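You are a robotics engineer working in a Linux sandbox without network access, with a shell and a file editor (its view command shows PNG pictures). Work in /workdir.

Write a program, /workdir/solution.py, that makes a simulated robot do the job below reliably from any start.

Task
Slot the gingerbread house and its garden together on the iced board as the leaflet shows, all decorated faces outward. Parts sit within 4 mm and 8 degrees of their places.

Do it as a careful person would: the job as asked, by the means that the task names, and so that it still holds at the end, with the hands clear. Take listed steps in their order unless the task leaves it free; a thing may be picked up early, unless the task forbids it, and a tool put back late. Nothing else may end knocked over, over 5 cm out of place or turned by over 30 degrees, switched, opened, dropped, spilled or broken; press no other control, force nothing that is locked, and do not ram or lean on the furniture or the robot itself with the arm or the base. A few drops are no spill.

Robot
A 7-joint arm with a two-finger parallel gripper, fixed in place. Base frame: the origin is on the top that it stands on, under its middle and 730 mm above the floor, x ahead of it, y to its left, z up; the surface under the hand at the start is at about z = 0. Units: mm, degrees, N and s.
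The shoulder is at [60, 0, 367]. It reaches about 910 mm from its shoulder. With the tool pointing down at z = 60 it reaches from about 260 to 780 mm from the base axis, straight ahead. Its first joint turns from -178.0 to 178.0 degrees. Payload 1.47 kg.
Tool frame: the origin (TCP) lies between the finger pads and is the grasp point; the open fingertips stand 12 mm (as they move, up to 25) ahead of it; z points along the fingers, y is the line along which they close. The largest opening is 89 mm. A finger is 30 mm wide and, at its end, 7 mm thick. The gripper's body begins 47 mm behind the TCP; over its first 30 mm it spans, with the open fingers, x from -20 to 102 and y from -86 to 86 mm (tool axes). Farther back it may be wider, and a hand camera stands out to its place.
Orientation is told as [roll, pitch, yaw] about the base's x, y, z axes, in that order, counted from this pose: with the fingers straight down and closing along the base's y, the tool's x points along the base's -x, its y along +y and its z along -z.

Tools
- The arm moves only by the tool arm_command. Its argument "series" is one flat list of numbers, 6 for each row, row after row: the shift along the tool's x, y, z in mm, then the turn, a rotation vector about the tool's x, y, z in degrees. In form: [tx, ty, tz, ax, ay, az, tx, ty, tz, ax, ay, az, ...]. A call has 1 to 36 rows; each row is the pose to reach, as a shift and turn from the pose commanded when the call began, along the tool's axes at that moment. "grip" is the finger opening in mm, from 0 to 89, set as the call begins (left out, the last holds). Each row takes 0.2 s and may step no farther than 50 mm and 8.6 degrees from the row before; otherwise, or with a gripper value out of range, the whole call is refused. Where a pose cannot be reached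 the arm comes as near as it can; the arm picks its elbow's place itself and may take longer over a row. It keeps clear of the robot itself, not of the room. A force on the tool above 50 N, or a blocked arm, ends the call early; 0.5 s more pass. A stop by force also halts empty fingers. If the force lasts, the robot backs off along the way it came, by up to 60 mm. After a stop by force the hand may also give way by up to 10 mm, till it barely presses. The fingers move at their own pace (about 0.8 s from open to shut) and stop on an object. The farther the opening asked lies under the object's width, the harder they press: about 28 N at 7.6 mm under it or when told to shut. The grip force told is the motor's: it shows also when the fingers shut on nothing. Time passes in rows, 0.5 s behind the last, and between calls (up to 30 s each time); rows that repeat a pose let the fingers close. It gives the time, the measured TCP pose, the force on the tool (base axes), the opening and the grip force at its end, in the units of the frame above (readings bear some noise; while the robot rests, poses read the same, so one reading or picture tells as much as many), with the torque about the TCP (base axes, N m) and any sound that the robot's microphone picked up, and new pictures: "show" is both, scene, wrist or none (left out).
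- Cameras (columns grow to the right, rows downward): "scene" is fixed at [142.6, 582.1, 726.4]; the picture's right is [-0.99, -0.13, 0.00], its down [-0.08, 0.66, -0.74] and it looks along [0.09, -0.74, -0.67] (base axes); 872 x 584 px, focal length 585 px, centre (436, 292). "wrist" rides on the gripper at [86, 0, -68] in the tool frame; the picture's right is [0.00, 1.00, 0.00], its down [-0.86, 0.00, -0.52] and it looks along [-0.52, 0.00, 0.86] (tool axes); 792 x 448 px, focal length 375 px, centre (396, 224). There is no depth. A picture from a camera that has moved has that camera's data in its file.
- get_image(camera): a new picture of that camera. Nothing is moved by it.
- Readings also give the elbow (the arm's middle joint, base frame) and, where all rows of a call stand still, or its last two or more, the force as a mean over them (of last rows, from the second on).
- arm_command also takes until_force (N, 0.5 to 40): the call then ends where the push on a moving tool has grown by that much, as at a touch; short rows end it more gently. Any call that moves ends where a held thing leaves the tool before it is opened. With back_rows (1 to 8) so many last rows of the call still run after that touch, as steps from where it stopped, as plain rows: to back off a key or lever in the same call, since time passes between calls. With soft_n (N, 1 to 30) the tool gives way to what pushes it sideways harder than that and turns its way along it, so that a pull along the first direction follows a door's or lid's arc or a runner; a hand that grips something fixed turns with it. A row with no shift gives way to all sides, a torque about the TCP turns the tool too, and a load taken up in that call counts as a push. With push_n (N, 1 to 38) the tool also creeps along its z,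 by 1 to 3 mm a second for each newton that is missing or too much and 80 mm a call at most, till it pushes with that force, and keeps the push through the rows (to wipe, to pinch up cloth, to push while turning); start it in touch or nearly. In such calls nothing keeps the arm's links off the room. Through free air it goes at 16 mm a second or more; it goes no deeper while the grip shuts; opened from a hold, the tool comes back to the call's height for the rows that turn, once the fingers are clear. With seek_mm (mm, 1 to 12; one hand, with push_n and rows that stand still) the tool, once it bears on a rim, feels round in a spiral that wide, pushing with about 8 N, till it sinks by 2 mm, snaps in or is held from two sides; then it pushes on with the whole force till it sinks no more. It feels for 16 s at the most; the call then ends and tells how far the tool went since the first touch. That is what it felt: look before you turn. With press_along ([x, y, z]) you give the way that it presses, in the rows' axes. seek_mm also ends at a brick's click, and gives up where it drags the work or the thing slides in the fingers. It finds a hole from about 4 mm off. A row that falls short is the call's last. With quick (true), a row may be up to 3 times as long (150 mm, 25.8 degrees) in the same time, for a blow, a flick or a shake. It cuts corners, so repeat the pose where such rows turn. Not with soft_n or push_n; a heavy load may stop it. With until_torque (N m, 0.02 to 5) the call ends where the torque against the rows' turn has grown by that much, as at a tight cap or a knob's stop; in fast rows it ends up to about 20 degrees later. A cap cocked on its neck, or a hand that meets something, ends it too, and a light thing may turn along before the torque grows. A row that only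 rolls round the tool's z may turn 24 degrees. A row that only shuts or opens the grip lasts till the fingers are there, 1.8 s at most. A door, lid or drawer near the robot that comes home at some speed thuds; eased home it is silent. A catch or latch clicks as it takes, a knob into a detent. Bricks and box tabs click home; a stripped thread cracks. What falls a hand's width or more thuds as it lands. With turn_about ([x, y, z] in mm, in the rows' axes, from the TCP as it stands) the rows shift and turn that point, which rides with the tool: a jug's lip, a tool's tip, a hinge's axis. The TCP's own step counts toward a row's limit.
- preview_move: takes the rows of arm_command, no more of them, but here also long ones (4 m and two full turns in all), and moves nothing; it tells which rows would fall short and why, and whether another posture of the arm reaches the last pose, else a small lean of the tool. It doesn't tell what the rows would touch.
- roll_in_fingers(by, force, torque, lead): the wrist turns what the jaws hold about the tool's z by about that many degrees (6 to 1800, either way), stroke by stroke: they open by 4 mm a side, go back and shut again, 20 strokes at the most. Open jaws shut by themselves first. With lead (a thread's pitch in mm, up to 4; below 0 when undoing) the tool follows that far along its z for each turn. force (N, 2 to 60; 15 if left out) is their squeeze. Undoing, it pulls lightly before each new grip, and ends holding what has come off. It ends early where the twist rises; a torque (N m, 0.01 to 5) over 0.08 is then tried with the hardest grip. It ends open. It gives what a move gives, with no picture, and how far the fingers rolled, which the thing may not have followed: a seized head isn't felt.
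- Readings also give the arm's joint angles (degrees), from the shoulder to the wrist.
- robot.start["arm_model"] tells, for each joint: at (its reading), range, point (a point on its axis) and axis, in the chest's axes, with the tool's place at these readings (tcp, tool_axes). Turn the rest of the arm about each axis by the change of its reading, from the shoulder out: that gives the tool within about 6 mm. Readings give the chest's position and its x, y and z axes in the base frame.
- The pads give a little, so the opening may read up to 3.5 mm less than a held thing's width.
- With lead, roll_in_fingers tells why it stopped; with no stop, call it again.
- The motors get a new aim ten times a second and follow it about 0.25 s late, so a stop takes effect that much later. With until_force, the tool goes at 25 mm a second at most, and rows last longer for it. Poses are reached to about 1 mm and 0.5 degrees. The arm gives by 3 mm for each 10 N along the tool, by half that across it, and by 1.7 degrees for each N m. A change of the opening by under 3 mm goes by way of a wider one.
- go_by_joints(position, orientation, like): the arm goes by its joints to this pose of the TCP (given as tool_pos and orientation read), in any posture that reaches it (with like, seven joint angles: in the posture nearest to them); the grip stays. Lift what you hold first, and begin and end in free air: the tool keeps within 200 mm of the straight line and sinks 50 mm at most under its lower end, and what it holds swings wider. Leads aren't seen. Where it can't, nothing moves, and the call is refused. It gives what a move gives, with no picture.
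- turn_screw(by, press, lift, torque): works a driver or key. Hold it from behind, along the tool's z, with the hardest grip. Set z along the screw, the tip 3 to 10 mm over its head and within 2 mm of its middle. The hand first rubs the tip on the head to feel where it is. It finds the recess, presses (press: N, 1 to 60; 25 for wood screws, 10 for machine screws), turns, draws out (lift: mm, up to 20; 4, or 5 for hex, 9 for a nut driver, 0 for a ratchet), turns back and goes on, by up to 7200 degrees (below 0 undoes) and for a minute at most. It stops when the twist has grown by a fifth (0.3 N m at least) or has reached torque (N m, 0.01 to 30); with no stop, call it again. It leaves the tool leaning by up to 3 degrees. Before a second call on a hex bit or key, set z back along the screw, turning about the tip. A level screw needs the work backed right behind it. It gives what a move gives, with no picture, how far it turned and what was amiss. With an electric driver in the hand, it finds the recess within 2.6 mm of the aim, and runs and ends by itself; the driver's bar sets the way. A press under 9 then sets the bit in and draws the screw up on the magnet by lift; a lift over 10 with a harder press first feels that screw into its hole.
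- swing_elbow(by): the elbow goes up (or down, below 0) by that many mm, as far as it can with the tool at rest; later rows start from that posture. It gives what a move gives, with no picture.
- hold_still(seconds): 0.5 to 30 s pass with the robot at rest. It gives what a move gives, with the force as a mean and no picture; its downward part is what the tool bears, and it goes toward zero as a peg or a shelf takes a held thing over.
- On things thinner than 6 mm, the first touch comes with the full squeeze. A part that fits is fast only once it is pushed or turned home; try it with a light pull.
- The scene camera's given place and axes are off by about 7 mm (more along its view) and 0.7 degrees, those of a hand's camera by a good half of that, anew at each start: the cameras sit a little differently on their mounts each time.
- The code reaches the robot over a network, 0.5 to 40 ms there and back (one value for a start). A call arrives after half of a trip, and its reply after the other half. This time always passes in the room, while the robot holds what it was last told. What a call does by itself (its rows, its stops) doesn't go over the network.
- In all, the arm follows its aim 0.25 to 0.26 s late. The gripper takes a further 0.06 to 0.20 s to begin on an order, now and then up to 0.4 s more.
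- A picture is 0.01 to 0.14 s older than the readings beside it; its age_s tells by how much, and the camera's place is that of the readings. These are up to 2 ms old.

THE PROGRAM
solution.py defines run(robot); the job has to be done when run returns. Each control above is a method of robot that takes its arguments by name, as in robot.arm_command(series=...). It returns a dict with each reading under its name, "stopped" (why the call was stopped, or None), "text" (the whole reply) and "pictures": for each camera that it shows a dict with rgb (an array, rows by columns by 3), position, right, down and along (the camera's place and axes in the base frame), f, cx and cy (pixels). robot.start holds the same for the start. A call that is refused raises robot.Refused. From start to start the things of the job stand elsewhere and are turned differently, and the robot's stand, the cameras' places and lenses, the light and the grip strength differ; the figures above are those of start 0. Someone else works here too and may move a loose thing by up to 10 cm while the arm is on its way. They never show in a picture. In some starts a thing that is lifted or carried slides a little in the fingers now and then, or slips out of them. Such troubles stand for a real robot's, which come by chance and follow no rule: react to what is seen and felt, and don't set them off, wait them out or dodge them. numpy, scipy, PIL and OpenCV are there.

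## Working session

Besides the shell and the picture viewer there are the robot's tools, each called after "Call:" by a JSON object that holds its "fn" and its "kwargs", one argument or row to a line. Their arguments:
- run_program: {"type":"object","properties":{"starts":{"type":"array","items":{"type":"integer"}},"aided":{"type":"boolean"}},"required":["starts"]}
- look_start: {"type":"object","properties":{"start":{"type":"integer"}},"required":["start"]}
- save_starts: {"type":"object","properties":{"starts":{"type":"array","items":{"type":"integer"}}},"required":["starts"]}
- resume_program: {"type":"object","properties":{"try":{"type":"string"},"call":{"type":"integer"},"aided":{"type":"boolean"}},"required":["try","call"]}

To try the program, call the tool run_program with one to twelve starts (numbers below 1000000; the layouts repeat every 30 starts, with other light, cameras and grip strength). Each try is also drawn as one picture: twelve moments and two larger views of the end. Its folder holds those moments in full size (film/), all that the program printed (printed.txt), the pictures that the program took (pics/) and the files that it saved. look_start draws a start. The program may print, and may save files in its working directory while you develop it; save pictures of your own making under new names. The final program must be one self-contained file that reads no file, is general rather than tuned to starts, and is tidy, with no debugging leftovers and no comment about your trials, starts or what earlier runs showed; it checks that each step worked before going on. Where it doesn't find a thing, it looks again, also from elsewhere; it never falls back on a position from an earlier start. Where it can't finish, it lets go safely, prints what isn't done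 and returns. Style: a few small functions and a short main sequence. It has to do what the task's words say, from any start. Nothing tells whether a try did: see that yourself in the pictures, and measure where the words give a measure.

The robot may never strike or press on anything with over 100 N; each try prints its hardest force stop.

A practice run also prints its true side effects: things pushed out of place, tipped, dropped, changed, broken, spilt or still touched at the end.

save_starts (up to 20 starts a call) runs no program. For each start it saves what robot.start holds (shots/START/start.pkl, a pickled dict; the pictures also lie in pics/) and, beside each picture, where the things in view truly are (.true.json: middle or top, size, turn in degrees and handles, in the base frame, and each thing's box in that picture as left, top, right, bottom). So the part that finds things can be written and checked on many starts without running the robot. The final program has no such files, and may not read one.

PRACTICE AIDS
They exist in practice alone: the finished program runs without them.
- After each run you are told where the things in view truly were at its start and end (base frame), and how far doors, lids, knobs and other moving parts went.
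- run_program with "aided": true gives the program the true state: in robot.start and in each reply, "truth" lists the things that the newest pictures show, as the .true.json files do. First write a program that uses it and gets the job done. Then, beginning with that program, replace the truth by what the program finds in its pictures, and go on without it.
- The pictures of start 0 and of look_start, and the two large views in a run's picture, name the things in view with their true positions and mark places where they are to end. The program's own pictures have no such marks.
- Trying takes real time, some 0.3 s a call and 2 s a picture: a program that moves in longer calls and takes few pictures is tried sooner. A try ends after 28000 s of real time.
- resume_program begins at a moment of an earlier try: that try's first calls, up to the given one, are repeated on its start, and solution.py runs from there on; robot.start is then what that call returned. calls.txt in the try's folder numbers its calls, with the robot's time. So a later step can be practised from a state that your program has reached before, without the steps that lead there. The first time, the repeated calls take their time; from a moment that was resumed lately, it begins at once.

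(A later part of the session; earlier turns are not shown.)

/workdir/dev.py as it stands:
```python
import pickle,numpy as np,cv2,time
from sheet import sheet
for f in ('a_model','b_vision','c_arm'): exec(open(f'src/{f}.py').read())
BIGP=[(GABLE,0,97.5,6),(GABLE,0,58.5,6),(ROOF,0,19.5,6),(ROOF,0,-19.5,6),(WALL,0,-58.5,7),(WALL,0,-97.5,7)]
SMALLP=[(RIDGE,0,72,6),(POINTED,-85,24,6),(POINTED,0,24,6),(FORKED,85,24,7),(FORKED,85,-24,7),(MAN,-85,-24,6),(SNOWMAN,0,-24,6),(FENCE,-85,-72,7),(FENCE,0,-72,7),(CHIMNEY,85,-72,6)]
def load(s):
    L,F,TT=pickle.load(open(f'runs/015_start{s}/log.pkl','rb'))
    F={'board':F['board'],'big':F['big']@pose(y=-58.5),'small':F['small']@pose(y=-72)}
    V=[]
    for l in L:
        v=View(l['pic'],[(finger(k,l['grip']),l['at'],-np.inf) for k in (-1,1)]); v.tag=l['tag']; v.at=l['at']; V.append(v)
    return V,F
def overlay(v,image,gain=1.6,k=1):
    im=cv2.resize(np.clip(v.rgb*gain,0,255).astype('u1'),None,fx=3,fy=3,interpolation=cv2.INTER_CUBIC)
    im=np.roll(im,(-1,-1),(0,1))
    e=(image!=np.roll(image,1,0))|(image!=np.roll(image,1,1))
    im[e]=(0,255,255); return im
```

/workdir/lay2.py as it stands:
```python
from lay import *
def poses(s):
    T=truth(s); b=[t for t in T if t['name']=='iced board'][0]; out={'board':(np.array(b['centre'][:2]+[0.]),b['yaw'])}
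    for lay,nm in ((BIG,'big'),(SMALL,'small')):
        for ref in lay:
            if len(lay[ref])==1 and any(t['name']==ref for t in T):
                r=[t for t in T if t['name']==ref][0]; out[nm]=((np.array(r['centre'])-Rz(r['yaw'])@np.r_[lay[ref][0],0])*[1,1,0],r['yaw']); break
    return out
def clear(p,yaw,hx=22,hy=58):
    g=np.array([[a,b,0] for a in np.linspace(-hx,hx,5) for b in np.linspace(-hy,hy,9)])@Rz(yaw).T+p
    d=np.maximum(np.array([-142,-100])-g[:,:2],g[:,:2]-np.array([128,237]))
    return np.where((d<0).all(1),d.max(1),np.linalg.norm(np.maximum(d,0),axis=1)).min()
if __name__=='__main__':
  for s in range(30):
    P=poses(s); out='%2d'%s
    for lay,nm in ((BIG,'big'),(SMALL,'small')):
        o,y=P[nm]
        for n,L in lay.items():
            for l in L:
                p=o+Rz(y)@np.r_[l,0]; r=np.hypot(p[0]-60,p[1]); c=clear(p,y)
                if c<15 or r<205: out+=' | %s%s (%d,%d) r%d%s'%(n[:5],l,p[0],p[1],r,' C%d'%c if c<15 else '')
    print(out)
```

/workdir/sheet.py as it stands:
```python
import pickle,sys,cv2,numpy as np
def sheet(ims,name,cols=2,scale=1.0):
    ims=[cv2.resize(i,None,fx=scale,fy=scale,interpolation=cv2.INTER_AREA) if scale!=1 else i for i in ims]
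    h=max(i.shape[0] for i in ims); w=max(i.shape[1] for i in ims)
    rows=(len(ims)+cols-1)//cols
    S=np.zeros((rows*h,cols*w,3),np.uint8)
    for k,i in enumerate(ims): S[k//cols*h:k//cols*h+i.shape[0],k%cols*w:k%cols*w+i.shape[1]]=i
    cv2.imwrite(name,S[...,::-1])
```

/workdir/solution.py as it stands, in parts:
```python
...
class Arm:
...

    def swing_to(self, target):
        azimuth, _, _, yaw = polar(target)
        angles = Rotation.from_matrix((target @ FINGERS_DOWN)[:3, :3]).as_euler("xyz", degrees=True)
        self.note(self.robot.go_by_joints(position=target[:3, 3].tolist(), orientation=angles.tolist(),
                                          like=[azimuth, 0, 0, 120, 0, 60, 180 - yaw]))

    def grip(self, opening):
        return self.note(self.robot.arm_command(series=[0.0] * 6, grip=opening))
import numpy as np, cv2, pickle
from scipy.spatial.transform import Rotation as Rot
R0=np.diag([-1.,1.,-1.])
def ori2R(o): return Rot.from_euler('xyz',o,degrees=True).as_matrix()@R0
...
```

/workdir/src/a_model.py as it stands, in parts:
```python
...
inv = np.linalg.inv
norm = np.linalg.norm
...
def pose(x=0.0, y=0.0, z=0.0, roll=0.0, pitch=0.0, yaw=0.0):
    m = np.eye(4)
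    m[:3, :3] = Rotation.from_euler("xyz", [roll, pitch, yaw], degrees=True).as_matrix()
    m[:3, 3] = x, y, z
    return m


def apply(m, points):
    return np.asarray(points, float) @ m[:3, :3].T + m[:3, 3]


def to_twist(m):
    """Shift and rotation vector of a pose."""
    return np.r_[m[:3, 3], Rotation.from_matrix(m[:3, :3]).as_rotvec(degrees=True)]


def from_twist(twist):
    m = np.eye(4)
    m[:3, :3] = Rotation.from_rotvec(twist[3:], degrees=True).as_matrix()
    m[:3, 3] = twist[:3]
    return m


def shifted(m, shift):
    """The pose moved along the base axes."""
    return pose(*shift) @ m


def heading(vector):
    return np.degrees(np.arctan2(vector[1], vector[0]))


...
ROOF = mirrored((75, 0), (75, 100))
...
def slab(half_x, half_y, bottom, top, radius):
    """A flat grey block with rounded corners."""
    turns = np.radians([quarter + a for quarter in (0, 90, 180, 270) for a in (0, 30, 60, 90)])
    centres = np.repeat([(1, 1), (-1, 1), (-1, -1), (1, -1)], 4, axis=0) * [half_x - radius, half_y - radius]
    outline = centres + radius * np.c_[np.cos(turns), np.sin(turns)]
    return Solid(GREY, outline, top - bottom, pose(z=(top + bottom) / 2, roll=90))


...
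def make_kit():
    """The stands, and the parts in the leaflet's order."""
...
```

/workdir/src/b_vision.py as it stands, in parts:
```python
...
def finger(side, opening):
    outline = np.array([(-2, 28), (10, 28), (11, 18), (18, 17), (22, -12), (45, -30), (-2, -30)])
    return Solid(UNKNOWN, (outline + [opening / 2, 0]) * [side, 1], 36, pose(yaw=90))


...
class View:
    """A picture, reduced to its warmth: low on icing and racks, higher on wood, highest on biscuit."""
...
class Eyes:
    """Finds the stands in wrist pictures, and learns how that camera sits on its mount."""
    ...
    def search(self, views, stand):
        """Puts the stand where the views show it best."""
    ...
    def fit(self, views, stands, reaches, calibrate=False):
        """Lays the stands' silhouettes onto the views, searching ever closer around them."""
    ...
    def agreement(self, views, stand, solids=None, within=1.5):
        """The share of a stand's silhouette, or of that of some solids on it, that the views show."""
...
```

```bash
cd /workdir; cat > src/c_arm.py <<'E'


# ---------------------------------------------------------------- the arm

SHOULDER = np.array([60.0, 0.0, 367.0])
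FINGERS_DOWN = pose(pitch=180)
WRIST, FINGERTIP = 247.0, 25.0     # behind and ahead of the TCP
RING = 330.0                       # the wrist's radius while the arm swings or the hand turns
OPEN, PINCH = 15.0, 7.2            # just under a biscuit's thickness, as a harder squeeze breaks it


def tool_pose(reply):
    return pose(*reply["tool_pos"], *reply["orientation"]) @ FINGERS_DOWN


def to_polar(tool):
    """The wrist's azimuth, radius and height, and the tool's lean, roll and yaw against that azimuth."""
    wrist = apply(tool, [0, 0, -WRIST]) - SHOULDER * [1, 1, 0]
    lean, roll, yaw = Rotation.from_matrix((tool @ FINGERS_DOWN)[:3, :3]).as_euler("yxz", degrees=True)
    return np.array([heading(wrist), norm(wrist[:2]), wrist[2], lean, roll, (yaw - heading(wrist)) % 360])


def from_polar(azimuth, radius, height, lean=0.0, roll=0.0, yaw=180.0):
    """At yaw 180 the camera is on the outside, and the last joint in the middle of its range."""
    return (pose(*SHOULDER[:2], yaw=azimuth) @ pose(radius, 0, height, roll=roll, yaw=yaw)
            @ pose(pitch=lean) @ FINGERS_DOWN @ pose(z=WRIST))


def raised(tool, height):
    """The pose lifted till the TCP is at that height, or as far as the arm reaches."""
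    _, radius, wrist_height = to_polar(tool)[:3]
    ceiling = SHOULDER[2] + np.sqrt(max(705 ** 2 - radius ** 2, 0))
    return shifted(tool, [0, 0, max(0, min(height - tool[2, 3], ceiling - wrist_height))])


def line(start, end, step=30.0):
    """Poses along the straight way from start (left out) to end."""
    twist = to_twist(inv(start) @ end)
    count = int(max(1, np.ceil(norm(twist[:3]) / step), np.ceil(norm(twist[3:]) / 7)))
    return [start @ from_twist(twist * (i + 1) / count) for i in range(count)]


def arc(start, end):
    """Poses from one polar form (left out) to another."""
    rough = [from_polar(*form) for form in np.linspace(start, end, 11)]
    count = 10 * max(max(norm(t[:3]) / 42, norm(t[3:]) / 7.5)
                     for t in (to_twist(inv(a) @ b) for a, b in zip(rough, rough[1:])))
    return [from_polar(*form) for form in np.linspace(start, end, int(count) + 2)[1:]]


class Arm:
    def __init__(self, robot):
        self.robot = robot
        self.note(robot.start)

    def note(self, reply):
        self.reply, self.at = reply, tool_pose(reply)
        return reply

    def follow(self, path, **options):
        """Runs along the poses; tells whether it got through without a stop."""
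        for first in range(0, len(path), 36):
            rows = [to_twist(inv(self.at) @ p) for p in path[first:first + 36]]
            if self.note(self.robot.arm_command(series=np.ravel(rows).tolist(), **options))["stopped"]:
                return False
        return True

    def move(self, target, step=30.0, **options):
        return self.follow(line(self.at, target, step) + [target], **options)

    def settle(self, target):
        """Takes out what a move has left of its error."""
        for _ in range(3):
            error = to_twist(inv(self.at) @ target)
            if norm(error[:3]) < 0.35 and norm(error[3:]) < 0.25:
                break
            self.move(target)

    def travel(self, target, height, empty=False):
        """Up to that height, around the base and down to the target."""
        up, over = raised(self.at, height), raised(target, height)
        start, end = to_polar(up), to_polar(over)
        path = line(self.at, up)
        if abs(end[0] - start[0]) > 30 or abs(end[5] - start[5]) > 40:
            inner = [to_polar(raised(from_polar(form[0], RING, *form[2:]), height)) for form in (start, end)]
            path += arc(start, inner[0]) + arc(*inner)
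            start = inner[1]
            if empty:
                self.follow(path)
                self.straighten_elbow()
                path = []
        return self.follow(path + arc(start, end) + line(over, target) + [target])

    def straighten_elbow(self):
        """The elbow wanders off to the side over many moves; this brings it back on top."""
        if abs(self.reply["joint angles"][2]) < 8:
            return
        azimuth, *_, yaw = to_polar(self.at)
        try:
            self.note(self.robot.go_by_joints(position=self.reply["tool_pos"], orientation=self.reply["orientation"],
                                              like=[azimuth, 0, 0, 120, 0, 60, 180 - yaw]))
        except self.robot.Refused:
            pass

    def grip(self, opening):
        return self.note(self.robot.arm_command(series=[0.0] * 6, grip=opening))

    def look(self):
        self.note(self.robot.arm_command(series=[0.0] * 6, show="wrist"))
        fingers = [(finger(side, self.reply["grip_width"]), self.at, -np.inf) for side in (-1, 1)]
        return View(self.reply["pictures"]["wrist"], fingers)
E
cat > src/d_plan.py <<'E'


# ---------------------------------------------------------------- choosing a grasp

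CRUISE = 310.0
# The hand as boxes in the tool frame: x from, x to, half its y, z from, z to.
HAND = np.array([(-15, 15, 14, -18, 25), (-15, 15, 21, -18, 15), (-10, 10, 32, -47, -18), (-10, 10, 45, -47, -27),
                 (-10, 10, 60, -60, -33), (-20, 20, 55, -77, -47), (-37, 37, 55, -160, -77),
                 (-62, -35, 20, -120, -82), (20, 105, 45, -100, -47), (-48, 48, 48, -290, -160)], float)
PLINTH = slab(145, 178, 60, 110, 10).points + [-7, 68, 0]


def clearance(tool, points):
    """The gap between the hand and the nearest of the points."""
    x, y, z = apply(inv(tool), points).T[:, :, None]
    gaps = np.array([np.maximum(HAND[:, 0] - x, x - HAND[:, 1]), abs(y) - HAND[:, 2],
                     np.maximum(HAND[:, 3] - z, z - HAND[:, 4])])
    return (norm(np.maximum(gaps, 0), axis=0) + np.minimum(gaps.max(axis=0), 0)).min()


def ease(tool):
    """How far a pose lies inside the arm's reach, roughly in mm."""
    _, radius, height, _, _, yaw = to_polar(tool)
    return min((radius - 195) / 2, (710 - np.hypot(radius, min(height - SHOULDER[2], 0) or
                                                   height + 110 - SHOULDER[2])) / 2, 170 - abs(yaw - 180))


def grasps(part):
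    """Tool poses in the part's frame, each with what it costs."""
    for side in (0, 180):
        for lean in range(-50, 51, 5):
            camera_low = max(0, lean * (1 if side else -1) - 10)
            yield (pose(z=part.height - part.depth, pitch=lean) @ pose(z=FINGERTIP, yaw=side) @ FINGERS_DOWN,
                   0.1 * abs(lean) + 0.3 * camera_low)


def side_grasps():
    """A roof is taken by its overhang, where no finger comes between it and the house."""
    yield pose(68, 0, 46, pitch=26) @ pose(z=FINGERTIP) @ FINGERS_DOWN, 0


def plan(part, stand, seats, options, parts):
    """The grasp and the seat that leave the most room at both ends, and that room."""
    others = np.vstack([PLINTH] + [apply(p.stand.place @ p.seat, p.solid.points[::2])
                                   for p in parts if p is not part and p.stand])
    best = None
    for grasp, cost in options:
        for seat in seats:
            tools = part.stand.place @ part.seat @ grasp, stand.place @ seat @ grasp
            room = min(15, *map(ease, tools))
            if best is None or room - cost > best[0]:
                room = min(room, *(3 * clearance(tool, others) for tool in tools))
                if best is None or room - cost > best[0]:
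                    best = room - cost, grasp, seat, room
    return best[1:]
E
cat > t12.py <<'E'
exec(open('dev.py').read()); exec(open('src/d_plan.py').read())
from lay2 import poses
np.set_printoptions(precision=0,suppress=True,linewidth=200)
def setup(s):
    P=poses(s); stands,parts=make_kit()
    for st,k,cy in zip(stands,('board','big','small'),(0,-58.5,-72)): st.place=pose(*P[k][0],yaw=P[k][1])@pose(y=cy)
    return stands,parts
if __name__=='__main__':
  for s in range(30):
    stands,parts=setup(s); b=stands[0]; o='%2d'%s
    front=min(apply(b.place,[[-115,-82.4,0],[115,-82.4,0]])[:,0])
    if front<200: b.place=shifted(b.place,[min(46,200-front),0,0])
    for p in parts:
        if p.outline is ROOF:
            p.seat=pose(0,19.5,6,yaw=0 if 'right' in p.name else 180); opts=[(pose(yaw=0 if 'right' in p.name else 180)@g,c) for g,c in side_grasps()]
        else: opts=grasps(p)
        g,seat,room=plan(p,b,[p.goal]+[p.goal@pose(yaw=180)]*p.two_faced,opts,parts)
        o+=' %3d/%-3d'%(room,to_polar(g)[3]); p.stand=b; p.seat=seat
    print(o)
E
time python3 t12.py
```

```text
 0   2/0     9/0    15/0    15/0    13/14  -26/25  -26/25   15/0    15/0    15/0     6/0     6/0    15/34   15/0     2/44   15/-10
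 1  15/0     9/-5   15/0    15/14   13/-15 -26/25  -26/25   15/0    15/0    15/0     6/0     6/0     4/-5   12/14   -6/-10  15/-35
 2  15/0     9/0    15/0    14/-5   13/-15 -26/25  -26/25   15/0    15/0    15/0     6/0     6/0     4/0    14/19   15/-20  10/34 
 3  15/0     9/-5   15/0    15/0    13/-15 -26/25  -26/25   15/0    15/0    15/0     6/0     6/0    15/0    -4/14   11/-10  11/-45
 4  15/0     9/0    15/0    15/0    15/19  -26/25  -26/25   15/0    15/0    15/0     6/0     6/0    15/14   13/19   13/-10   7/-5 
 5  15/0     8/0    15/0    15/0    13/-15 -26/25  -26/25   15/0    15/0    15/0     6/0     6/0    15/0    -4/14    0/-10  11/-45
 6  15/0     8/0    15/0    15/0    15/19  -26/25  -26/25   15/0    15/0    15/0     6/0     6/0    15/14   13/19   13/-10  10/-10
 7  15/0     8/0    15/0    15/0    15/19  -26/25  -26/25   15/0    15/0    15/0     4/-10   6/0   -11/44    6/4   -23/0     9/-10
 8  15/0     8/0    15/9    15/9    15/19  -26/25  -26/25   14/0    15/0    15/0     6/0     6/0     8/34   13/19   14/-15  15/-10
 9  15/24    5/14    8/-10  15/4    15/19  -26/25  -26/25   15/0    15/0    15/4     6/0     6/0    15/0    15/0    13/-10  15/-10
10  -5/14    9/0    15/0    15/4    13/-15 -26/25  -26/25   15/0    15/0    15/0     6/0     6/0     2/39   14/0     1/39   15/-15
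11  15/0     3/-10  15/0    14/0    13/-15 -26/25  -26/25   15/0    15/0    15/0     6/0     6/0     3/0    13/14   -3/-10  15/-30
12  15/0     9/0    15/0    15/0    15/19  -26/25  -26/25   15/9    15/0    15/0     6/0     6/0    13/19    1/14   13/-10   7/-5 
13  15/0     8/0    15/24   15/19   15/19  -26/25  -26/25   15/4    15/0    15/0     6/0     6/0    15/-35   0/29   15/-20  15/-10
14  15/0     8/0    15/0    15/0    15/19  -26/25  -26/25   15/0    15/0    15/0     6/0     6/0    10/19    6/9    13/-10   7/-5 
15  15/0     8/-5   15/0    15/0    13/14  -26/25  -26/25   15/0    15/0    15/0     6/0     6/0     8/39    9/34    2/49    5/49 
16  15/0    -1/-10  15/0    15/-5   13/-15 -26/25  -26/25   15/0    15/0    15/0     6/0     6/0    15/-5   13/-20   1/-10   8/34 
17  15/0     8/0    15/4    15/0    15/19  -26/25  -26/25   15/0    15/0    15/0     6/0     6/0    15/14   12/4    13/-10  12/-10
18  15/0     9/0    15/0    15/4    13/-15 -26/25  -26/25   15/0    15/0    15/0     6/0     6/0    15/19   15/19   13/34   15/-20
19  15/0     9/0    15/0    15/0    15/19  -26/25  -26/25   15/4    15/0    15/0     6/0     6/0     9/34   -2/14   13/34   15/-10
20  15/0     9/0    15/0    15/0    15/19  -26/25  -26/25   15/4    15/0    15/0     6/0     6/0    15/-5   13/19   13/-10   7/-5 
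21  15/0     9/0    15/0    15/0    13/14  -26/25  -26/25   15/0    15/0    15/0     6/0     6/0     0/24   15/0   -12/0    15/-10
22  15/0     8/-10  15/0    15/0    13/14  -26/25  -26/25   15/0    15/0    15/0     5/0     6/0     5/-10  -1/-30  -5/0    -2/44 
23  15/0     8/0    15/0    15/0    13/-15 -26/25  -26/25   15/0    15/0    15/0     6/0     6/0    15/19   14/0    15/39   13/-15
24  15/0     8/0    15/4    15/0    15/19  -26/25  -26/25   15/0    15/0    15/0     6/0     6/0    15/14   13/19   13/-10  15/-10
25  15/0     8/0    15/0    15/9    13/-15 -26/25  -26/25   15/0    15/0    15/0     6/0     6/0     1/9    15/19  -11/-15  15/-25
26  15/24    9/0    15/0    15/0    15/19  -26/25  -26/25   15/9    15/9    15/9     6/0     6/0    15/4    14/0    -5/0    13/-10
27  15/0     8/-5   15/0    15/14   13/-15 -26/25  -26/25   15/0    15/0    15/0     6/0     6/0    14/-10  15/19    4/-20  13/-30
28  15/0     5/-10  15/0    15/0    13/-15 -26/25  -26/25   15/0    15/0    15/0     6/0     6/0    15/14   15/19    6/34   15/-20
29  15/0     9/0    15/0    15/0    15/19  -26/25  -26/25   15/0    15/0    15/0     6/0     6/0     9/14    8/0    -7/0    15/-10
real	1m15.338s
user	0m47.030s
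sys	0m28.478s
```

```bash
cd /workdir; cat > t13.py <<'E'
exec(open('t12.py').read().split("if __name__")[0])
np.set_printoptions(precision=1)
stands,parts=setup(17); b=stands[0]
for p in parts[:5]: p.stand=b; p.seat=p.goal
def gaps(tool,ps):
    out=[]
    P=np.vstack([apply(p.stand.place@p.seat,p.solid.points) for p in ps]); N=sum([[p.name]*len(p.solid.points) for p in ps],[])
    x, y, z = apply(inv(tool), P).T[:, :, None]
    g = np.array([np.maximum(HAND[:, 0] - x, x - HAND[:, 1]), abs(y) - HAND[:, 2],np.maximum(HAND[:, 3] - z, z - HAND[:, 4])])
    d=norm(np.maximum(g, 0), axis=0) + np.minimum(g.max(axis=0), 0)
    return ' '.join('%s:%.0f'%(N[d[:,k].argmin()][:3],d[:,k].min()) for k in range(len(HAND)))
r=parts[5]
for x,z,phi in ((68,46,26),(68,40,26),(70,46,26),(70,40,30),(68,30,26),(66,30,26),(68,36,35),(66,40,45),(66,50,60)):
    g=pose(x,0,z,pitch=phi)@pose(z=25)@FINGERS_DOWN
    print(x,z,phi,'\n  place',gaps(b.place@r.goal@g,parts[:5]),'\n  pick ',gaps(r.stand.place@r.seat@g,parts[6:7]), apply(r.goal@g,[0,0,-247]))
E
python3 t13.py
```

```text
68 46 26 
  place rid:2 rid:-1 rid:3 rid:7 rid:9 rid:7 rid:21 rid:71 rid:-9 rid:104 
  pick  lef:21 lef:14 lef:4 lef:7 lef:10 lef:20 lef:50 lef:78 lef:21 lef:133 [-125.4  217.2  270.1]
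68 40 26 
  place rig:5 rid:1 rid:4 rid:7 rid:9 rid:7 rid:16 rid:71 rid:-14 rid:99 
  pick  lef:21 lef:14 lef:4 lef:7 lef:9 lef:15 lef:45 lef:76 lef:15 lef:128 [-121.2  217.2  265.9]
70 46 26 
  place rid:2 rid:-1 rid:5 rid:9 rid:11 rid:9 rid:22 rid:73 rid:-8 rid:105 
  pick  lef:21 lef:14 lef:6 lef:9 lef:12 lef:21 lef:51 lef:80 lef:21 lef:134 [-125.4  219.2  270.1]
70 40 30 
  place rig:6 rid:4 rid:9 rid:12 rid:15 rid:14 rid:20 rid:79 rid:-11 rid:102 
  pick  lef:21 lef:14 lef:8 lef:12 lef:15 lef:18 lef:48 lef:82 lef:18 lef:131 [-114.8  236.   259.5]
68 30 26 
  place rig:-1 rig:5 rid:8 rid:8 rid:9 rid:7 rid:7 rid:71 rid:-22 rid:90 
  pick  lef:21 lef:14 lef:4 lef:7 lef:9 lef:7 lef:36 lef:74 lef:6 lef:119 [-114.1  217.2  258.8]
66 30 26 
  place rig:-1 rig:4 rid:6 rid:6 rid:7 rid:5 rid:6 rid:69 rid:-22 rid:89 
  pick  lef:21 lef:14 lef:3 lef:5 lef:7 lef:6 lef:35 lef:72 lef:5 lef:118 [-114.1  215.2  258.8]
68 36 35 
  place rig:3 rid:8 rid:13 rid:15 rid:18 rid:18 rid:23 rid:83 rid:-11 rid:102 
  pick  lef:21 lef:14 lef:10 lef:15 lef:18 lef:19 lef:46 lef:85 lef:16 lef:129 [-103.   254.   247.7]
66 40 45 
  place rig:4 rid:11 rid:17 rid:21 rid:25 rid:28 rid:37 rid:91 rid:0 rid:114 
  pick  lef:21 lef:14 lef:15 lef:21 lef:25 lef:28 lef:53 lef:93 lef:23 lef:136 [-84.3 288.3 229. ]
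66 50 60 
  place rig:8 rid:12 rid:24 rid:31 rid:36 rid:43 rid:61 rid:102 rid:23 rid:137 
  pick  lef:21 lef:14 lef:23 lef:31 lef:36 lef:43 lef:69 lef:102 lef:39 lef:152 [-51.5 331.6 196.2]
```

```bash
cd /workdir; python3 - <<'E'
s=open('src/d_plan.py').read()
s=s.replace("(-62, -35, 20, -120, -82), (20, 105, 45, -100, -47), (-48, 48, 48, -290, -160)], float)","(-62, 105, 20, -120, -82), (65, 105, 45, -100, -47), (-48, 48, 48, -290, -160)], float)")
open('src/d_plan.py','w').write(s)
s=open('t13.py').read().replace("((68,46,26),(68,40,26),(70,46,26),(70,40,30),(68,30,26),(66,30,26),(68,36,35),(66,40,45),(66,50,60))","((68,46,26),(68,44,27),(68,44,30),(68,42,30),(68,42,35),(66,42,35),(66,40,45))")
open('t13.py','w').write(s)
E
python3 t13.py; ls runs/008_start17/pics runs/009_start17/pics | head -40
```

```text
68 46 26 
  place rid:2 rid:-1 rid:3 rid:7 rid:9 rid:7 rid:21 rid:26 rid:6 rid:104 
  pick  lef:21 lef:14 lef:4 lef:7 lef:10 lef:20 lef:50 lef:58 lef:39 lef:133 [-125.4  217.2  270.1]
68 44 27 
  place rid:3 rid:-1 rid:4 rid:8 rid:10 rid:8 rid:20 rid:25 rid:5 rid:103 
  pick  lef:21 lef:14 lef:5 lef:8 lef:10 lef:19 lef:49 lef:56 lef:38 lef:132 [-122.5  221.5  267.2]
68 44 30 
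  place rid:4 rid:1 rid:6 rid:10 rid:13 rid:12 rid:22 rid:27 rid:6 rid:105 
  pick  lef:21 lef:14 lef:7 lef:10 lef:13 lef:20 lef:50 lef:57 lef:39 lef:133 [-117.7  234.   262.4]
68 42 30 
  place rid:5 rid:1 rid:6 rid:10 rid:13 rid:12 rid:20 rid:25 rid:4 rid:103 
  pick  lef:21 lef:14 lef:7 lef:10 lef:13 lef:19 lef:48 lef:56 lef:37 lef:131 [-116.3  234.   261. ]
68 42 35 
  place rig:7 rid:5 rid:10 rid:15 rid:18 rid:18 rid:26 rid:29 rid:5 rid:107 
  pick  lef:21 lef:14 lef:10 lef:15 lef:18 lef:22 lef:50 lef:58 lef:38 lef:133 [-107.2  254.   251.9]
66 42 35 
  place win:5 rid:3 rid:8 rid:13 rid:16 rid:16 rid:24 rid:28 rid:5 rid:106 
  pick  lef:21 lef:14 lef:8 lef:13 lef:16 lef:20 lef:49 lef:57 lef:38 lef:132 [-107.2  252.   251.9]
66 40 45 
  place rig:4 rid:11 rid:17 rid:21 rid:25 rid:28 rid:37 rid:35 rid:4 rid:114 
  pick  lef:21 lef:14 lef:15 lef:21 lef:25 lef:28 lef:53 lef:60 lef:37 lef:136 [-84.3 288.3 229. ]
runs/008_start17/pics:
000_scene.json
000_scene.png
000_wrist.json
000_wrist.png
045_wrist.json
045_wrist.png
047_wrist.json
047_wrist.png
049_wrist.json
049_wrist.png
052_wrist.json
052_wrist.png
061_wrist.json
061_wrist.png
073_wrist.json
073_wrist.png
077_scene.json
077_scene.png
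099_wrist.json
099_wrist.png
111_wrist.json
111_wrist.png
114_scene.json
114_scene.png
135_wrist.json
135_wrist.png
146_wrist.json
146_wrist.png
150_scene.json
150_scene.png
170_wrist.json
170_wrist.png
181_wrist.json
181_wrist.png
185_scene.json
185_scene.png
205_wrist.json
205_wrist.png
216_wrist.json
```

```bash
cd /workdir; df -h . | tail -1; python3 - <<'E'
s=open('src/d_plan.py').read()
s=s.replace("(-15, 15, 21, -18, 15)","(-11, 11, 21, -18, 15)").replace("pose(68, 0, 46, pitch=26)","pose(68, 0, 45, pitch=27)")
open('src/d_plan.py','w').write(s)
s=open('src/c_arm.py').read()
old=s[s.index("    def straighten_elbow"):s.index("    def grip(")]
s=s.replace(old,'''    def swing_to(self, target):
        """By the joints, which also brings the elbow back on top after it has wandered."""
        azimuth, *_, yaw = to_polar(target)
        angles = Rotation.from_matrix((target @ FINGERS_DOWN)[:3, :3]).as_euler("xyz", degrees=True)
        try:
            self.note(self.robot.go_by_joints(position=target[:3, 3].tolist(), orientation=angles.tolist(),
                                              like=[azimuth, 0, 0, 120, 0, 60, 180 - yaw]))
        except self.robot.Refused:
            self.follow(arc(to_polar(self.at), to_polar(target)))

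''').replace('''            if empty:
                self.follow(path)
                self.straighten_elbow()
                path = []
''','''            if self.load is None:
                self.follow(path)
                if abs(self.reply["joint angles"][2]) > 8:
                    self.swing_to(self.at)
                path = []
''').replace("def travel(self, target, height, empty=False):","def travel(self, target, height):").replace('''        self.robot = robot
''','''        self.robot = robot
        self.load = None    # the solid in the fingers and its pose in the tool frame
''').replace('''        fingers = [(finger(side, self.reply["grip_width"]), self.at, -np.inf) for side in (-1, 1)]
        return View(self.reply["pictures"]["wrist"], fingers)''','''        hand = [(finger(side, self.reply["grip_width"]), self.at, -np.inf) for side in (-1, 1)]
        if self.load:
            hand.append((self.load[0], self.at @ self.load[1], -np.inf))
        return View(self.reply["pictures"]["wrist"], hand)''')
open('src/c_arm.py','w').write(s)
E
cat > src/e_task.py <<'E'


# ---------------------------------------------------------------- the job

class Trouble(Exception):
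    """A step did not work."""


def overview(stand, yaw=180):
    """A pose from which the wrist camera takes in a whole stand."""
    offset = stand.place[:2, 3] - SHOULDER[:2]
    lean = np.clip((norm(offset) - 400) / 12, 0, 25) if yaw == 180 else 10
    radius = norm(offset) + (38 - 9 * lean) * (yaw == 180)
    return from_polar(heading(offset), np.clip(radius, 225, 640), 540, lean, 0, yaw)


class Builder:
    def __init__(self, robot):
        self.arm = Arm(robot)
        self.stands, self.parts = make_kit()
        self.board = self.stands[0]
        self.eyes = Eyes(self.stands, self.parts)

    def survey(self):
        """Finds the board and the racks, and calibrates the wrist camera on them."""
        arm, views = self.arm, []
        arm.move(raised(arm.at, 400))
        for azimuth in np.array([-66, -22, 22, 66]) * (1 if arm.at[1, 3] < 0 else -1):
            arm.swing_to(from_polar(azimuth, 248, 647, lean=33))
            views.append(arm.look())
        for stand in self.stands:
            self.eyes.search(views, stand)
        arm.grip(OPEN)
        for stand in sorted(self.stands, key=lambda s: norm(s.place[:2, 3] - arm.at[:2, 3])):
            for yaw in (90, 180, 270) if stand is self.board else (180,):
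                arm.travel(overview(stand, yaw), CRUISE)
                views.append(arm.look())
        self.eyes.fit(views, self.stands, (14, 7, 3, 2.5), calibrate=True)
        log("survey", to_twist(self.eyes.mount), [self.eyes.agreement(views[4:], s) for s in self.stands])

    def sight(self, stand):
        """Corrects a stand's place from one picture; tells whether it was there."""
        view, before = self.arm.look(), stand.place
        self.eyes.fit([view], [stand], (6, 3, 2.5))
        share = self.eyes.agreement([view], stand)
        log("  sight", stand.name, share, to_twist(inv(before) @ stand.place)[[0, 1, 5]])
        if share < 0.55:
            stand.place = before
            return None
        return view

    def find_again(self, stand):
        views = []
        for yaw in (180, 90, 270):
            self.arm.travel(overview(stand, yaw), CRUISE)
            views.append(self.arm.look())
            before = stand.place
            self.eyes.search(views, stand)
            self.eyes.fit(views, [stand], (3, 2.5))
            log("  find again", stand.name, self.eyes.agreement(views, stand), to_twist(inv(before) @ stand.place)[[0, 1, 5]])
            if self.eyes.agreement(views, stand) > 0.65:
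                return
            stand.place = before
        raise Trouble(f"the {stand.name} is not to be found")

    def pinch(self):
        """Closes just enough to hold a biscuit; the fingers move in steps, so it may take several goes."""
        for attempt in range(12):
            reply = self.arm.grip(PINCH)
            log("  pinch", reply["grip_width"], reply["grip_force"])
            if reply["grip_force"] >= 2.8:
                return
            self.arm.grip(12 + 0.37 * attempt)
        raise Trouble("the fingers get no hold")

    def pick(self, part, grasp):
        arm, stand = self.arm, part.stand
        arm.travel(shifted(stand.place @ part.seat @ grasp, [0, 0, 100]), CRUISE)
        if not self.sight(stand):
            self.find_again(stand)
            return self.pick(part, grasp)
        target = stand.place @ part.seat @ grasp
        arm.move(shifted(target, [0, 0, 70]))
        if not arm.move(target, 5, until_force=3):
            raise Trouble(f"the fingers met something above the {part.name}")
        arm.settle(target)
        self.pinch()
        grasp = inv(stand.place @ part.seat) @ arm.at
        log("  grasp", to_twist(inv(target) @ arm.at))
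        part.stand, arm.load = None, (part.solid, inv(grasp))
        arm.move(shifted(arm.at, [0, 0, 16]), 4)
        arm.move(shifted(arm.at, [0, 0, 84]), 20)
        arm.look()
        log("  lifted", arm.reply["grip_width"], arm.reply["grip_force"], arm.reply["stopped"])
        return grasp

    def insert(self, part, stand, seat, grasp):
        arm = self.arm
        way = seat[:3, 1] * -1 if abs(seat[2, 1]) > 0.1 else np.array([0, 0, 1.0])
        travel = part.travel if stand is self.board else 12

        def tool(gap, aside=(0, 0, 0)):
            return stand.place @ pose(*(way * gap + aside)) @ seat @ grasp

        arm.travel(raised(tool(travel + 12), CRUISE), CRUISE)
        if not self.sight(stand):
            self.find_again(stand)
            arm.travel(raised(tool(travel + 12), CRUISE), CRUISE)
        arm.move(shifted(tool(travel + 12), [0, 0, 40]), 25)
        self.sight(stand)
        log("  carried", arm.reply["grip_width"], arm.reply["grip_force"])
        arm.move(tool(travel + 12), 5, until_force=3)
        arm.move(tool(travel + 3), 5, until_force=3)
        arm.settle(tool(travel + 3))
        arm.move(tool(-2), 1.5, until_force=2.5)
        miss = (inv(stand.place) @ (arm.at - tool(0)))[:3, 3]
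        log("  insert", miss, arm.reply["contact_force"], arm.reply["stopped"])
        if miss @ way > 2.5:
            arm.look()
            raise Trouble(f"the {part.name} does not go in")
        arm.grip(OPEN)
        part.stand, part.seat, arm.load = stand, seat, None
        if way[2] < 0.9:
            arm.move(arm.at @ pose(z=-55), 5, until_force=3)
        arm.move(shifted(arm.at, [0, 0, 40]), 10)
        arm.move(shifted(arm.at, [0, 0, 60]))
        view = self.sight(stand)
        if view:
            log("  placed", self.eyes.agreement([view], stand, [(part.solid, stand.place @ seat, stand.top)]))

    def transfer(self, part, stand, seats, options):
        grasp, seat, room = plan(part, stand, seats, options, self.parts)
        log(part.name, "room", room, "lean", to_polar(grasp)[3])
        self.insert(part, stand, seat, self.pick(part, grasp))

    def fit_in(self, part):
        options = grasps(part)
        if part.outline is ROOF:
            turn = pose(yaw=0 if part.goal[1, 0] > 0 else 180)
            if turn[0, 0] < 0:
                self.transfer(part, part.stand, [pose(0, 19.5, 6, yaw=180)], options)
            options = [(turn @ grasp, cost) for grasp, cost in side_grasps()]
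        self.transfer(part, self.board, [part.goal] + [part.goal @ pose(yaw=180)] * part.two_faced, options)


def run(robot):
    builder = Builder(robot)
    try:
        builder.survey()
        for part in builder.parts:
            builder.fit_in(part)
    except Trouble as trouble:
        print("Not finished:", trouble)
E
cat > src/z_dev.py <<'E'


import pickle, builtins
_LOG=[]; _LOOKS=[]; _B=[]
def _fmt(a):
    if isinstance(a,(float,np.floating)): return '%.2f'%a
    if isinstance(a,(list,tuple,np.ndarray)): return '['+' '.join(_fmt(b) for b in a)+']'
    return str(a)
def log(*a):
    _LOG.append('%6.1f #%d '%(_B[0].arm.reply['clock'],len(_LOOKS))+' '.join(map(_fmt,a)))
_init=Builder.__init__
def _i(self,robot): _init(self,robot); _B.append(self)
Builder.__init__=_i
_look=Arm.look
def _l(self,*a,**k):
    v=_look(self,*a,**k); b=_B[0]
    _LOOKS.append(dict(at=self.at,grip=self.reply['grip_width'],q=self.reply['joint angles'],args=(a,k),pic={c:{k:x for k,x in p.items() if k!='rgb'} for c,p in self.reply['pictures'].items()},
        places=[s.place for s in b.stands],parts=[(b.stands.index(p.stand) if p.stand else None,p.seat) for p in b.parts],load=self.load and self.load[1],mount=b.eyes.mount,wood=b.eyes.wood,truth=self.reply.get('truth')))
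    return v
Arm.look=_l
_note=Arm.note
def _n(self,reply):
    r=_note(self,reply)
    if _B:
        t=reply.get('text','')
        if 'heard' in t: log('  HEARD',t[t.index('heard'):][:80].replace('\n',' '))
        if 'reach' in t or 'short' in t: log('  SHORT',t[:230].replace('\n',' '))
        elif reply.get('stopped') and 'force on the tool changed' not in reply['stopped']: log('  STOP',reply['stopped'][:150])
    return r
Arm.note=_n
_run=run
def run(robot):
    try: _run(robot)
    finally:
        open('log.txt','w').write('\n'.join(_LOG)+'\n'); pickle.dump(_LOOKS,open('looks.pkl','wb'))
        print('clock',_B[0].arm.reply['clock'],'last:',_LOG[-1][:150] if _LOG else '')
E
cat > mk.sh <<'E'
cat src/a_model.py src/b_vision.py src/c_arm.py src/d_plan.py src/e_task.py src/z_dev.py $@ > solution.py; python3 -c "import solution"
E
sh mk.sh
```

```text
/dev/vda        252G  2.0G   80G   3% /
```

Call:
{"fn": "run_program", "kwargs": {
  "starts": [17,13,19,26]
}}

```text
start 17: the program ran to its end; ended at 87 s after 51 calls; force stops 0; side effects: ginger wall1 is still touched; picture: runs/016_start17/film.png
truly, at the start (base frame, mm): iced board middle [405.0, 73.0, 10.0], turned -139.0 degrees; ridge biscuit middle [287.0, -291.0, 36.0], turned -119.0 degrees; door gable middle [689.0, 231.0, 63.0], turned -135.0 degrees; window gable middle [717.0, 203.0, 63.0], turned -135.0 degrees; chimney biscuit middle [120.0, -295.0, 36.0], turned -119.0 degrees; gingerbread man middle [245.0, -170.0, 44.0], turned -119.0 degrees; snowman biscuit middle [203.0, -244.0, 45.0], turned -119.0 degrees; wall biscuit middle [579.0, 342.0, 43.0], turned -135.0 degrees; roof biscuit middle [634.0, 286.0, 56.0], turned -135.0 degrees; forked tree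 biscuit middle [162.0, -318.0, 47.0], turned -119.0 degrees; pointed tree biscuit middle [287.0, -194.0, 51.0], turned -119.0 degrees; fence biscuit middle [203.0, -146.0, 30.0], turned -119.0 degrees; wall biscuit middle [607.0, 314.0, 43.0], turned -135.0 degrees; roof biscuit middle [662.0, 259.0, 56.0], turned -135.0 degrees; forked tree biscuit middle [203.0, -342.0, 47.0], turned -119.0 degrees; pointed tree biscuit middle [245.0, -268.0, 51.0], turned -119.0 degrees
truly, at the end (base frame, mm): iced board middle [405.0, 73.0, 10.0], turned -139.0 degrees; door gable middle [689.0, 231.0, 63.0], turned -135.0 degrees; window gable middle [717.0, 203.0, 63.0], turned -135.0 degrees; chimney biscuit middle [120.0, -295.0, 36.0], turned -119.0 degrees; wall biscuit middle [459.0, 80.0, 51.0], turned 131.0 degrees; roof biscuit middle [634.0, 286.0, 56.0], turned -135.0 degrees; fence biscuit middle [203.0, -146.0, 30.0], turned -119.0 degrees; wall biscuit middle [607.0, 314.0, 43.0], turned -135.0 degrees; roof biscuit middle [662.0, 259.0, 56.0], turned -135.0 degrees; fence biscuit middle [161.0, -221.0, 30.0], turned -119.0 degrees; large biscuit holder middle [648.0, 273.0, 9.0], turned -135.0 degrees; gingerbread house leaflet middle [705.0, -99.0, 133.0], turned -137.0 degrees; small biscuit holder middle [224.0, -256.0, 9.0], turned -119.0 degrees; white pillar middle [732.0, 409.0, 60.0], turned -135.0 degrees; white pillar middle [692.0, 449.0, 60.0], turned -135.0 degrees
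Not finished: the left wall does not go in
clock 86.6 last:   85.9 #13   insert [-0.27 -0.30 7.50] [0.00 0.00 -1.80] stopped in row 7: the force on the tool changed by as much as was asked; the commanded pose n

start 13: the program ran to its end; ended at 383 s after 233 calls; force stops 0; side effects: ginger roof2 is still touched; picture: runs/016_start13/film.png
truly, at the start (base frame, mm): iced board middle [500.0, 93.0, 10.0], turned -135.0 degrees; ridge biscuit middle [313.0, -160.0, 36.0], turned -110.0 degrees; door gable middle [717.0, 332.0, 63.0], turned -116.0 degrees; window gable middle [752.0, 315.0, 63.0], turned -116.0 degrees; chimney biscuit middle [148.0, -189.0, 36.0], turned -110.0 degrees; gingerbread man middle [253.0, -47.0, 44.0], turned -110.0 degrees; snowman biscuit middle [223.0, -126.0, 45.0], turned -110.0 degrees; wall biscuit middle [576.0, 400.0, 43.0], turned -116.0 degrees; roof biscuit middle [647.0, 366.0, 56.0], turned -116.0 degrees; forked tree biscuit middle [193.0, -206.0, 47.0], turned -110.0 degrees; pointed tree biscuit middle [298.0, -63.0, 51.0], turned -110.0 degrees; fence biscuit middle [208.0, -30.0, 30.0], turned -110.0 degrees; wall biscuit middle [611.0, 383.0, 43.0], turned -116.0 degrees; roof biscuit middle [682.0, 349.0, 56.0], turned -116.0 degrees; forked tree biscuit middle [238.0, -223.0, 47.0], turned -110.0 degrees; pointed tree biscuit middle [268.0, -143.0, 51.0], turned -110.0 degrees
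truly, at the end (base frame, mm): iced board middle [500.0, 93.0, 10.0], turned -135.0 degrees; ridge biscuit middle [521.0, 72.0, 137.0], turned -44.0 degrees; door gable middle [489.0, 103.0, 76.0], turned -135.0 degrees; window gable middle [554.0, 41.0, 76.0], turned 45.0 degrees; chimney biscuit middle [148.0, -189.0, 36.0], turned -110.0 degrees; gingerbread man middle [253.0, -47.0, 44.0], turned -110.0 degrees; snowman biscuit middle [223.0, -126.0, 45.0], turned -110.0 degrees; wall biscuit middle [553.0, 104.0, 44.0], turned 135.0 degrees; roof biscuit middle [647.0, 366.0, 56.0], turned -116.0 degrees; forked tree biscuit middle [193.0, -206.0, 47.0], turned -110.0 degrees; pointed tree biscuit middle [298.0, -63.0, 51.0], turned -110.0 degrees; fence biscuit middle [208.0, -30.0, 30.0], turned -110.0 degrees; wall biscuit middle [489.0, 40.0, 44.0], turned -45.0 degrees; roof biscuit middle [467.0, -11.0, 76.0], turned -4.0 degrees; forked tree biscuit middle [238.0, -223.0, 47.0], turned -110.0 degrees; pointed tree biscuit middle [268.0, -143.0, 51.0], turned -110.0 degrees
Not finished: the right roof does not go in
clock 382.9 last:  382.2 #38   insert [9.10 0.06 9.51] [0.70 0.70 -0.80] stopped in row 5: the force on the tool changed by as much as was asked; the commanded pose now

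start 19: the program ran to its end; ended at 496 s after 301 calls; force stops 0; side effects: ginger roof1 is still touched; ginger roof1 does not stay where it was left; picture: runs/016_start19/film.png
truly, at the start (base frame, mm): iced board middle [312.0, 243.0, 10.0], turned -87.0 degrees; ridge biscuit middle [342.0, -93.0, 36.0], turned -94.0 degrees; door gable middle [289.0, 549.0, 63.0], turned -90.0 degrees; window gable middle [328.0, 549.0, 63.0], turned -90.0 degrees; chimney biscuit middle [192.0, -167.0, 36.0], turned -94.0 degrees; gingerbread man middle [252.0, -1.0, 44.0], turned -94.0 degrees; snowman biscuit middle [246.0, -86.0, 45.0], turned -94.0 degrees; wall biscuit middle [133.0, 548.0, 43.0], turned -90.0 degrees; roof biscuit middle [211.0, 549.0, 56.0], turned -90.0 degrees; forked tree biscuit middle [240.0, -171.0, 47.0], turned -94.0 degrees; pointed tree biscuit middle [300.0, -5.0, 51.0], turned -94.0 degrees; fence biscuit middle [204.0, 2.0, 30.0], turned -94.0 degrees; wall biscuit middle [172.0, 549.0, 43.0], turned -90.0 degrees; roof biscuit middle [250.0, 549.0, 56.0], turned -90.0 degrees; forked tree biscuit middle [288.0, -174.0, 47.0], turned -94.0 degrees; pointed tree biscuit middle [294.0, -89.0, 51.0], turned -94.0 degrees
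truly, at the end (base frame, mm): iced board middle [312.0, 243.0, 10.0], turned -87.0 degrees; ridge biscuit middle [341.0, 244.0, 137.0], turned 3.0 degrees; door gable middle [297.0, 242.0, 76.0], turned -87.0 degrees; window gable middle [386.0, 246.0, 76.0], turned 93.0 degrees; chimney biscuit middle [192.0, -168.0, 36.0], turned -94.0 degrees; gingerbread man middle [252.0, -2.0, 44.0], turned -94.0 degrees; snowman biscuit middle [246.0, -86.0, 45.0], turned -94.0 degrees; wall biscuit middle [339.0, 289.0, 43.0], turned -178.0 degrees; roof biscuit middle [357.0, 341.0, 77.0], turned 142.0 degrees; forked tree biscuit middle [240.0, -171.0, 47.0], turned -94.0 degrees; pointed tree biscuit middle [300.0, -5.0, 51.0], turned -94.0 degrees; fence biscuit middle [204.0, 2.0, 30.0], turned -94.0 degrees; wall biscuit middle [344.0, 199.0, 43.0], turned 2.0 degrees; roof biscuit middle [408.0, 114.0, 23.0], turned 5.0 degrees; forked tree biscuit middle [288.0, -174.0, 47.0], turned -94.0 degrees; pointed tree biscuit middle [294.0, -90.0, 51.0], turned -94.0 degrees
Not finished: the left roof does not go in
clock 495.8 last:  495.1 #48   insert [-9.66 -0.01 9.47] [-0.50 0.40 -0.10] stopped in row 4: the force on the tool changed by as much as was asked; the commanded pose

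start 26: the program ran to its end; ended at 284 s after 162 calls; force stops 0; side effects: ginger front is still touched; picture: runs/016_start26/film.png
truly, at the start (base frame, mm): iced board middle [291.0, -261.0, 10.0], turned -86.0 degrees; ridge biscuit middle [285.0, -595.0, 36.0], turned -74.0 degrees; door gable middle [387.0, 64.0, 63.0], turned -86.0 degrees; window gable middle [425.0, 67.0, 63.0], turned -86.0 degrees; chimney biscuit middle [170.0, -716.0, 36.0], turned -74.0 degrees; gingerbread man middle [170.0, -540.0, 44.0], turned -74.0 degrees; snowman biscuit middle [193.0, -621.0, 45.0], turned -74.0 degrees; wall biscuit middle [231.0, 53.0, 43.0], turned -86.0 degrees; roof biscuit middle [309.0, 59.0, 56.0], turned -86.0 degrees; forked tree biscuit middle [216.0, -703.0, 47.0], turned -74.0 degrees; pointed tree biscuit middle [216.0, -527.0, 51.0], turned -74.0 degrees; fence biscuit middle [123.0, -553.0, 30.0], turned -74.0 degrees; wall biscuit middle [270.0, 56.0, 43.0], turned -86.0 degrees; roof biscuit middle [348.0, 61.0, 56.0], turned -86.0 degrees; forked tree biscuit middle [262.0, -690.0, 47.0], turned -74.0 degrees; pointed tree biscuit middle [239.0, -608.0, 51.0], turned -74.0 degrees
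truly, at the end (base frame, mm): iced board middle [291.0, -261.0, 10.0], turned -86.0 degrees; ridge biscuit middle [285.0, -595.0, 36.0], turned -74.0 degrees; door gable middle [277.0, -263.0, 103.0], turned -86.0 degrees; window gable middle [366.0, -258.0, 76.0], turned 94.0 degrees; chimney biscuit middle [170.0, -716.0, 36.0], turned -74.0 degrees; gingerbread man middle [170.0, -540.0, 44.0], turned -74.0 degrees; snowman biscuit middle [193.0, -621.0, 45.0], turned -74.0 degrees; wall biscuit middle [319.0, -215.0, 44.0], turned -177.0 degrees; roof biscuit middle [309.0, 59.0, 56.0], turned -86.0 degrees; forked tree biscuit middle [216.0, -703.0, 47.0], turned -74.0 degrees; pointed tree biscuit middle [216.0, -527.0, 51.0], turned -74.0 degrees; fence biscuit middle [123.0, -553.0, 30.0], turned -74.0 degrees; wall biscuit middle [324.0, -305.0, 44.0], turned 3.0 degrees; roof biscuit middle [348.0, 61.0, 56.0], turned -86.0 degrees; forked tree biscuit middle [262.0, -690.0, 47.0], turned -74.0 degrees; pointed tree biscuit middle [239.0, -608.0, 51.0], turned -74.0 degrees
Not finished: the door gable does not go in
clock 284.3 last:  283.6 #28   insert [-0.09 0.67 26.90] [0.60 0.60 -0.10] stopped in row 27: the force on the tool changed by as much as was asked; the commanded pose
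```

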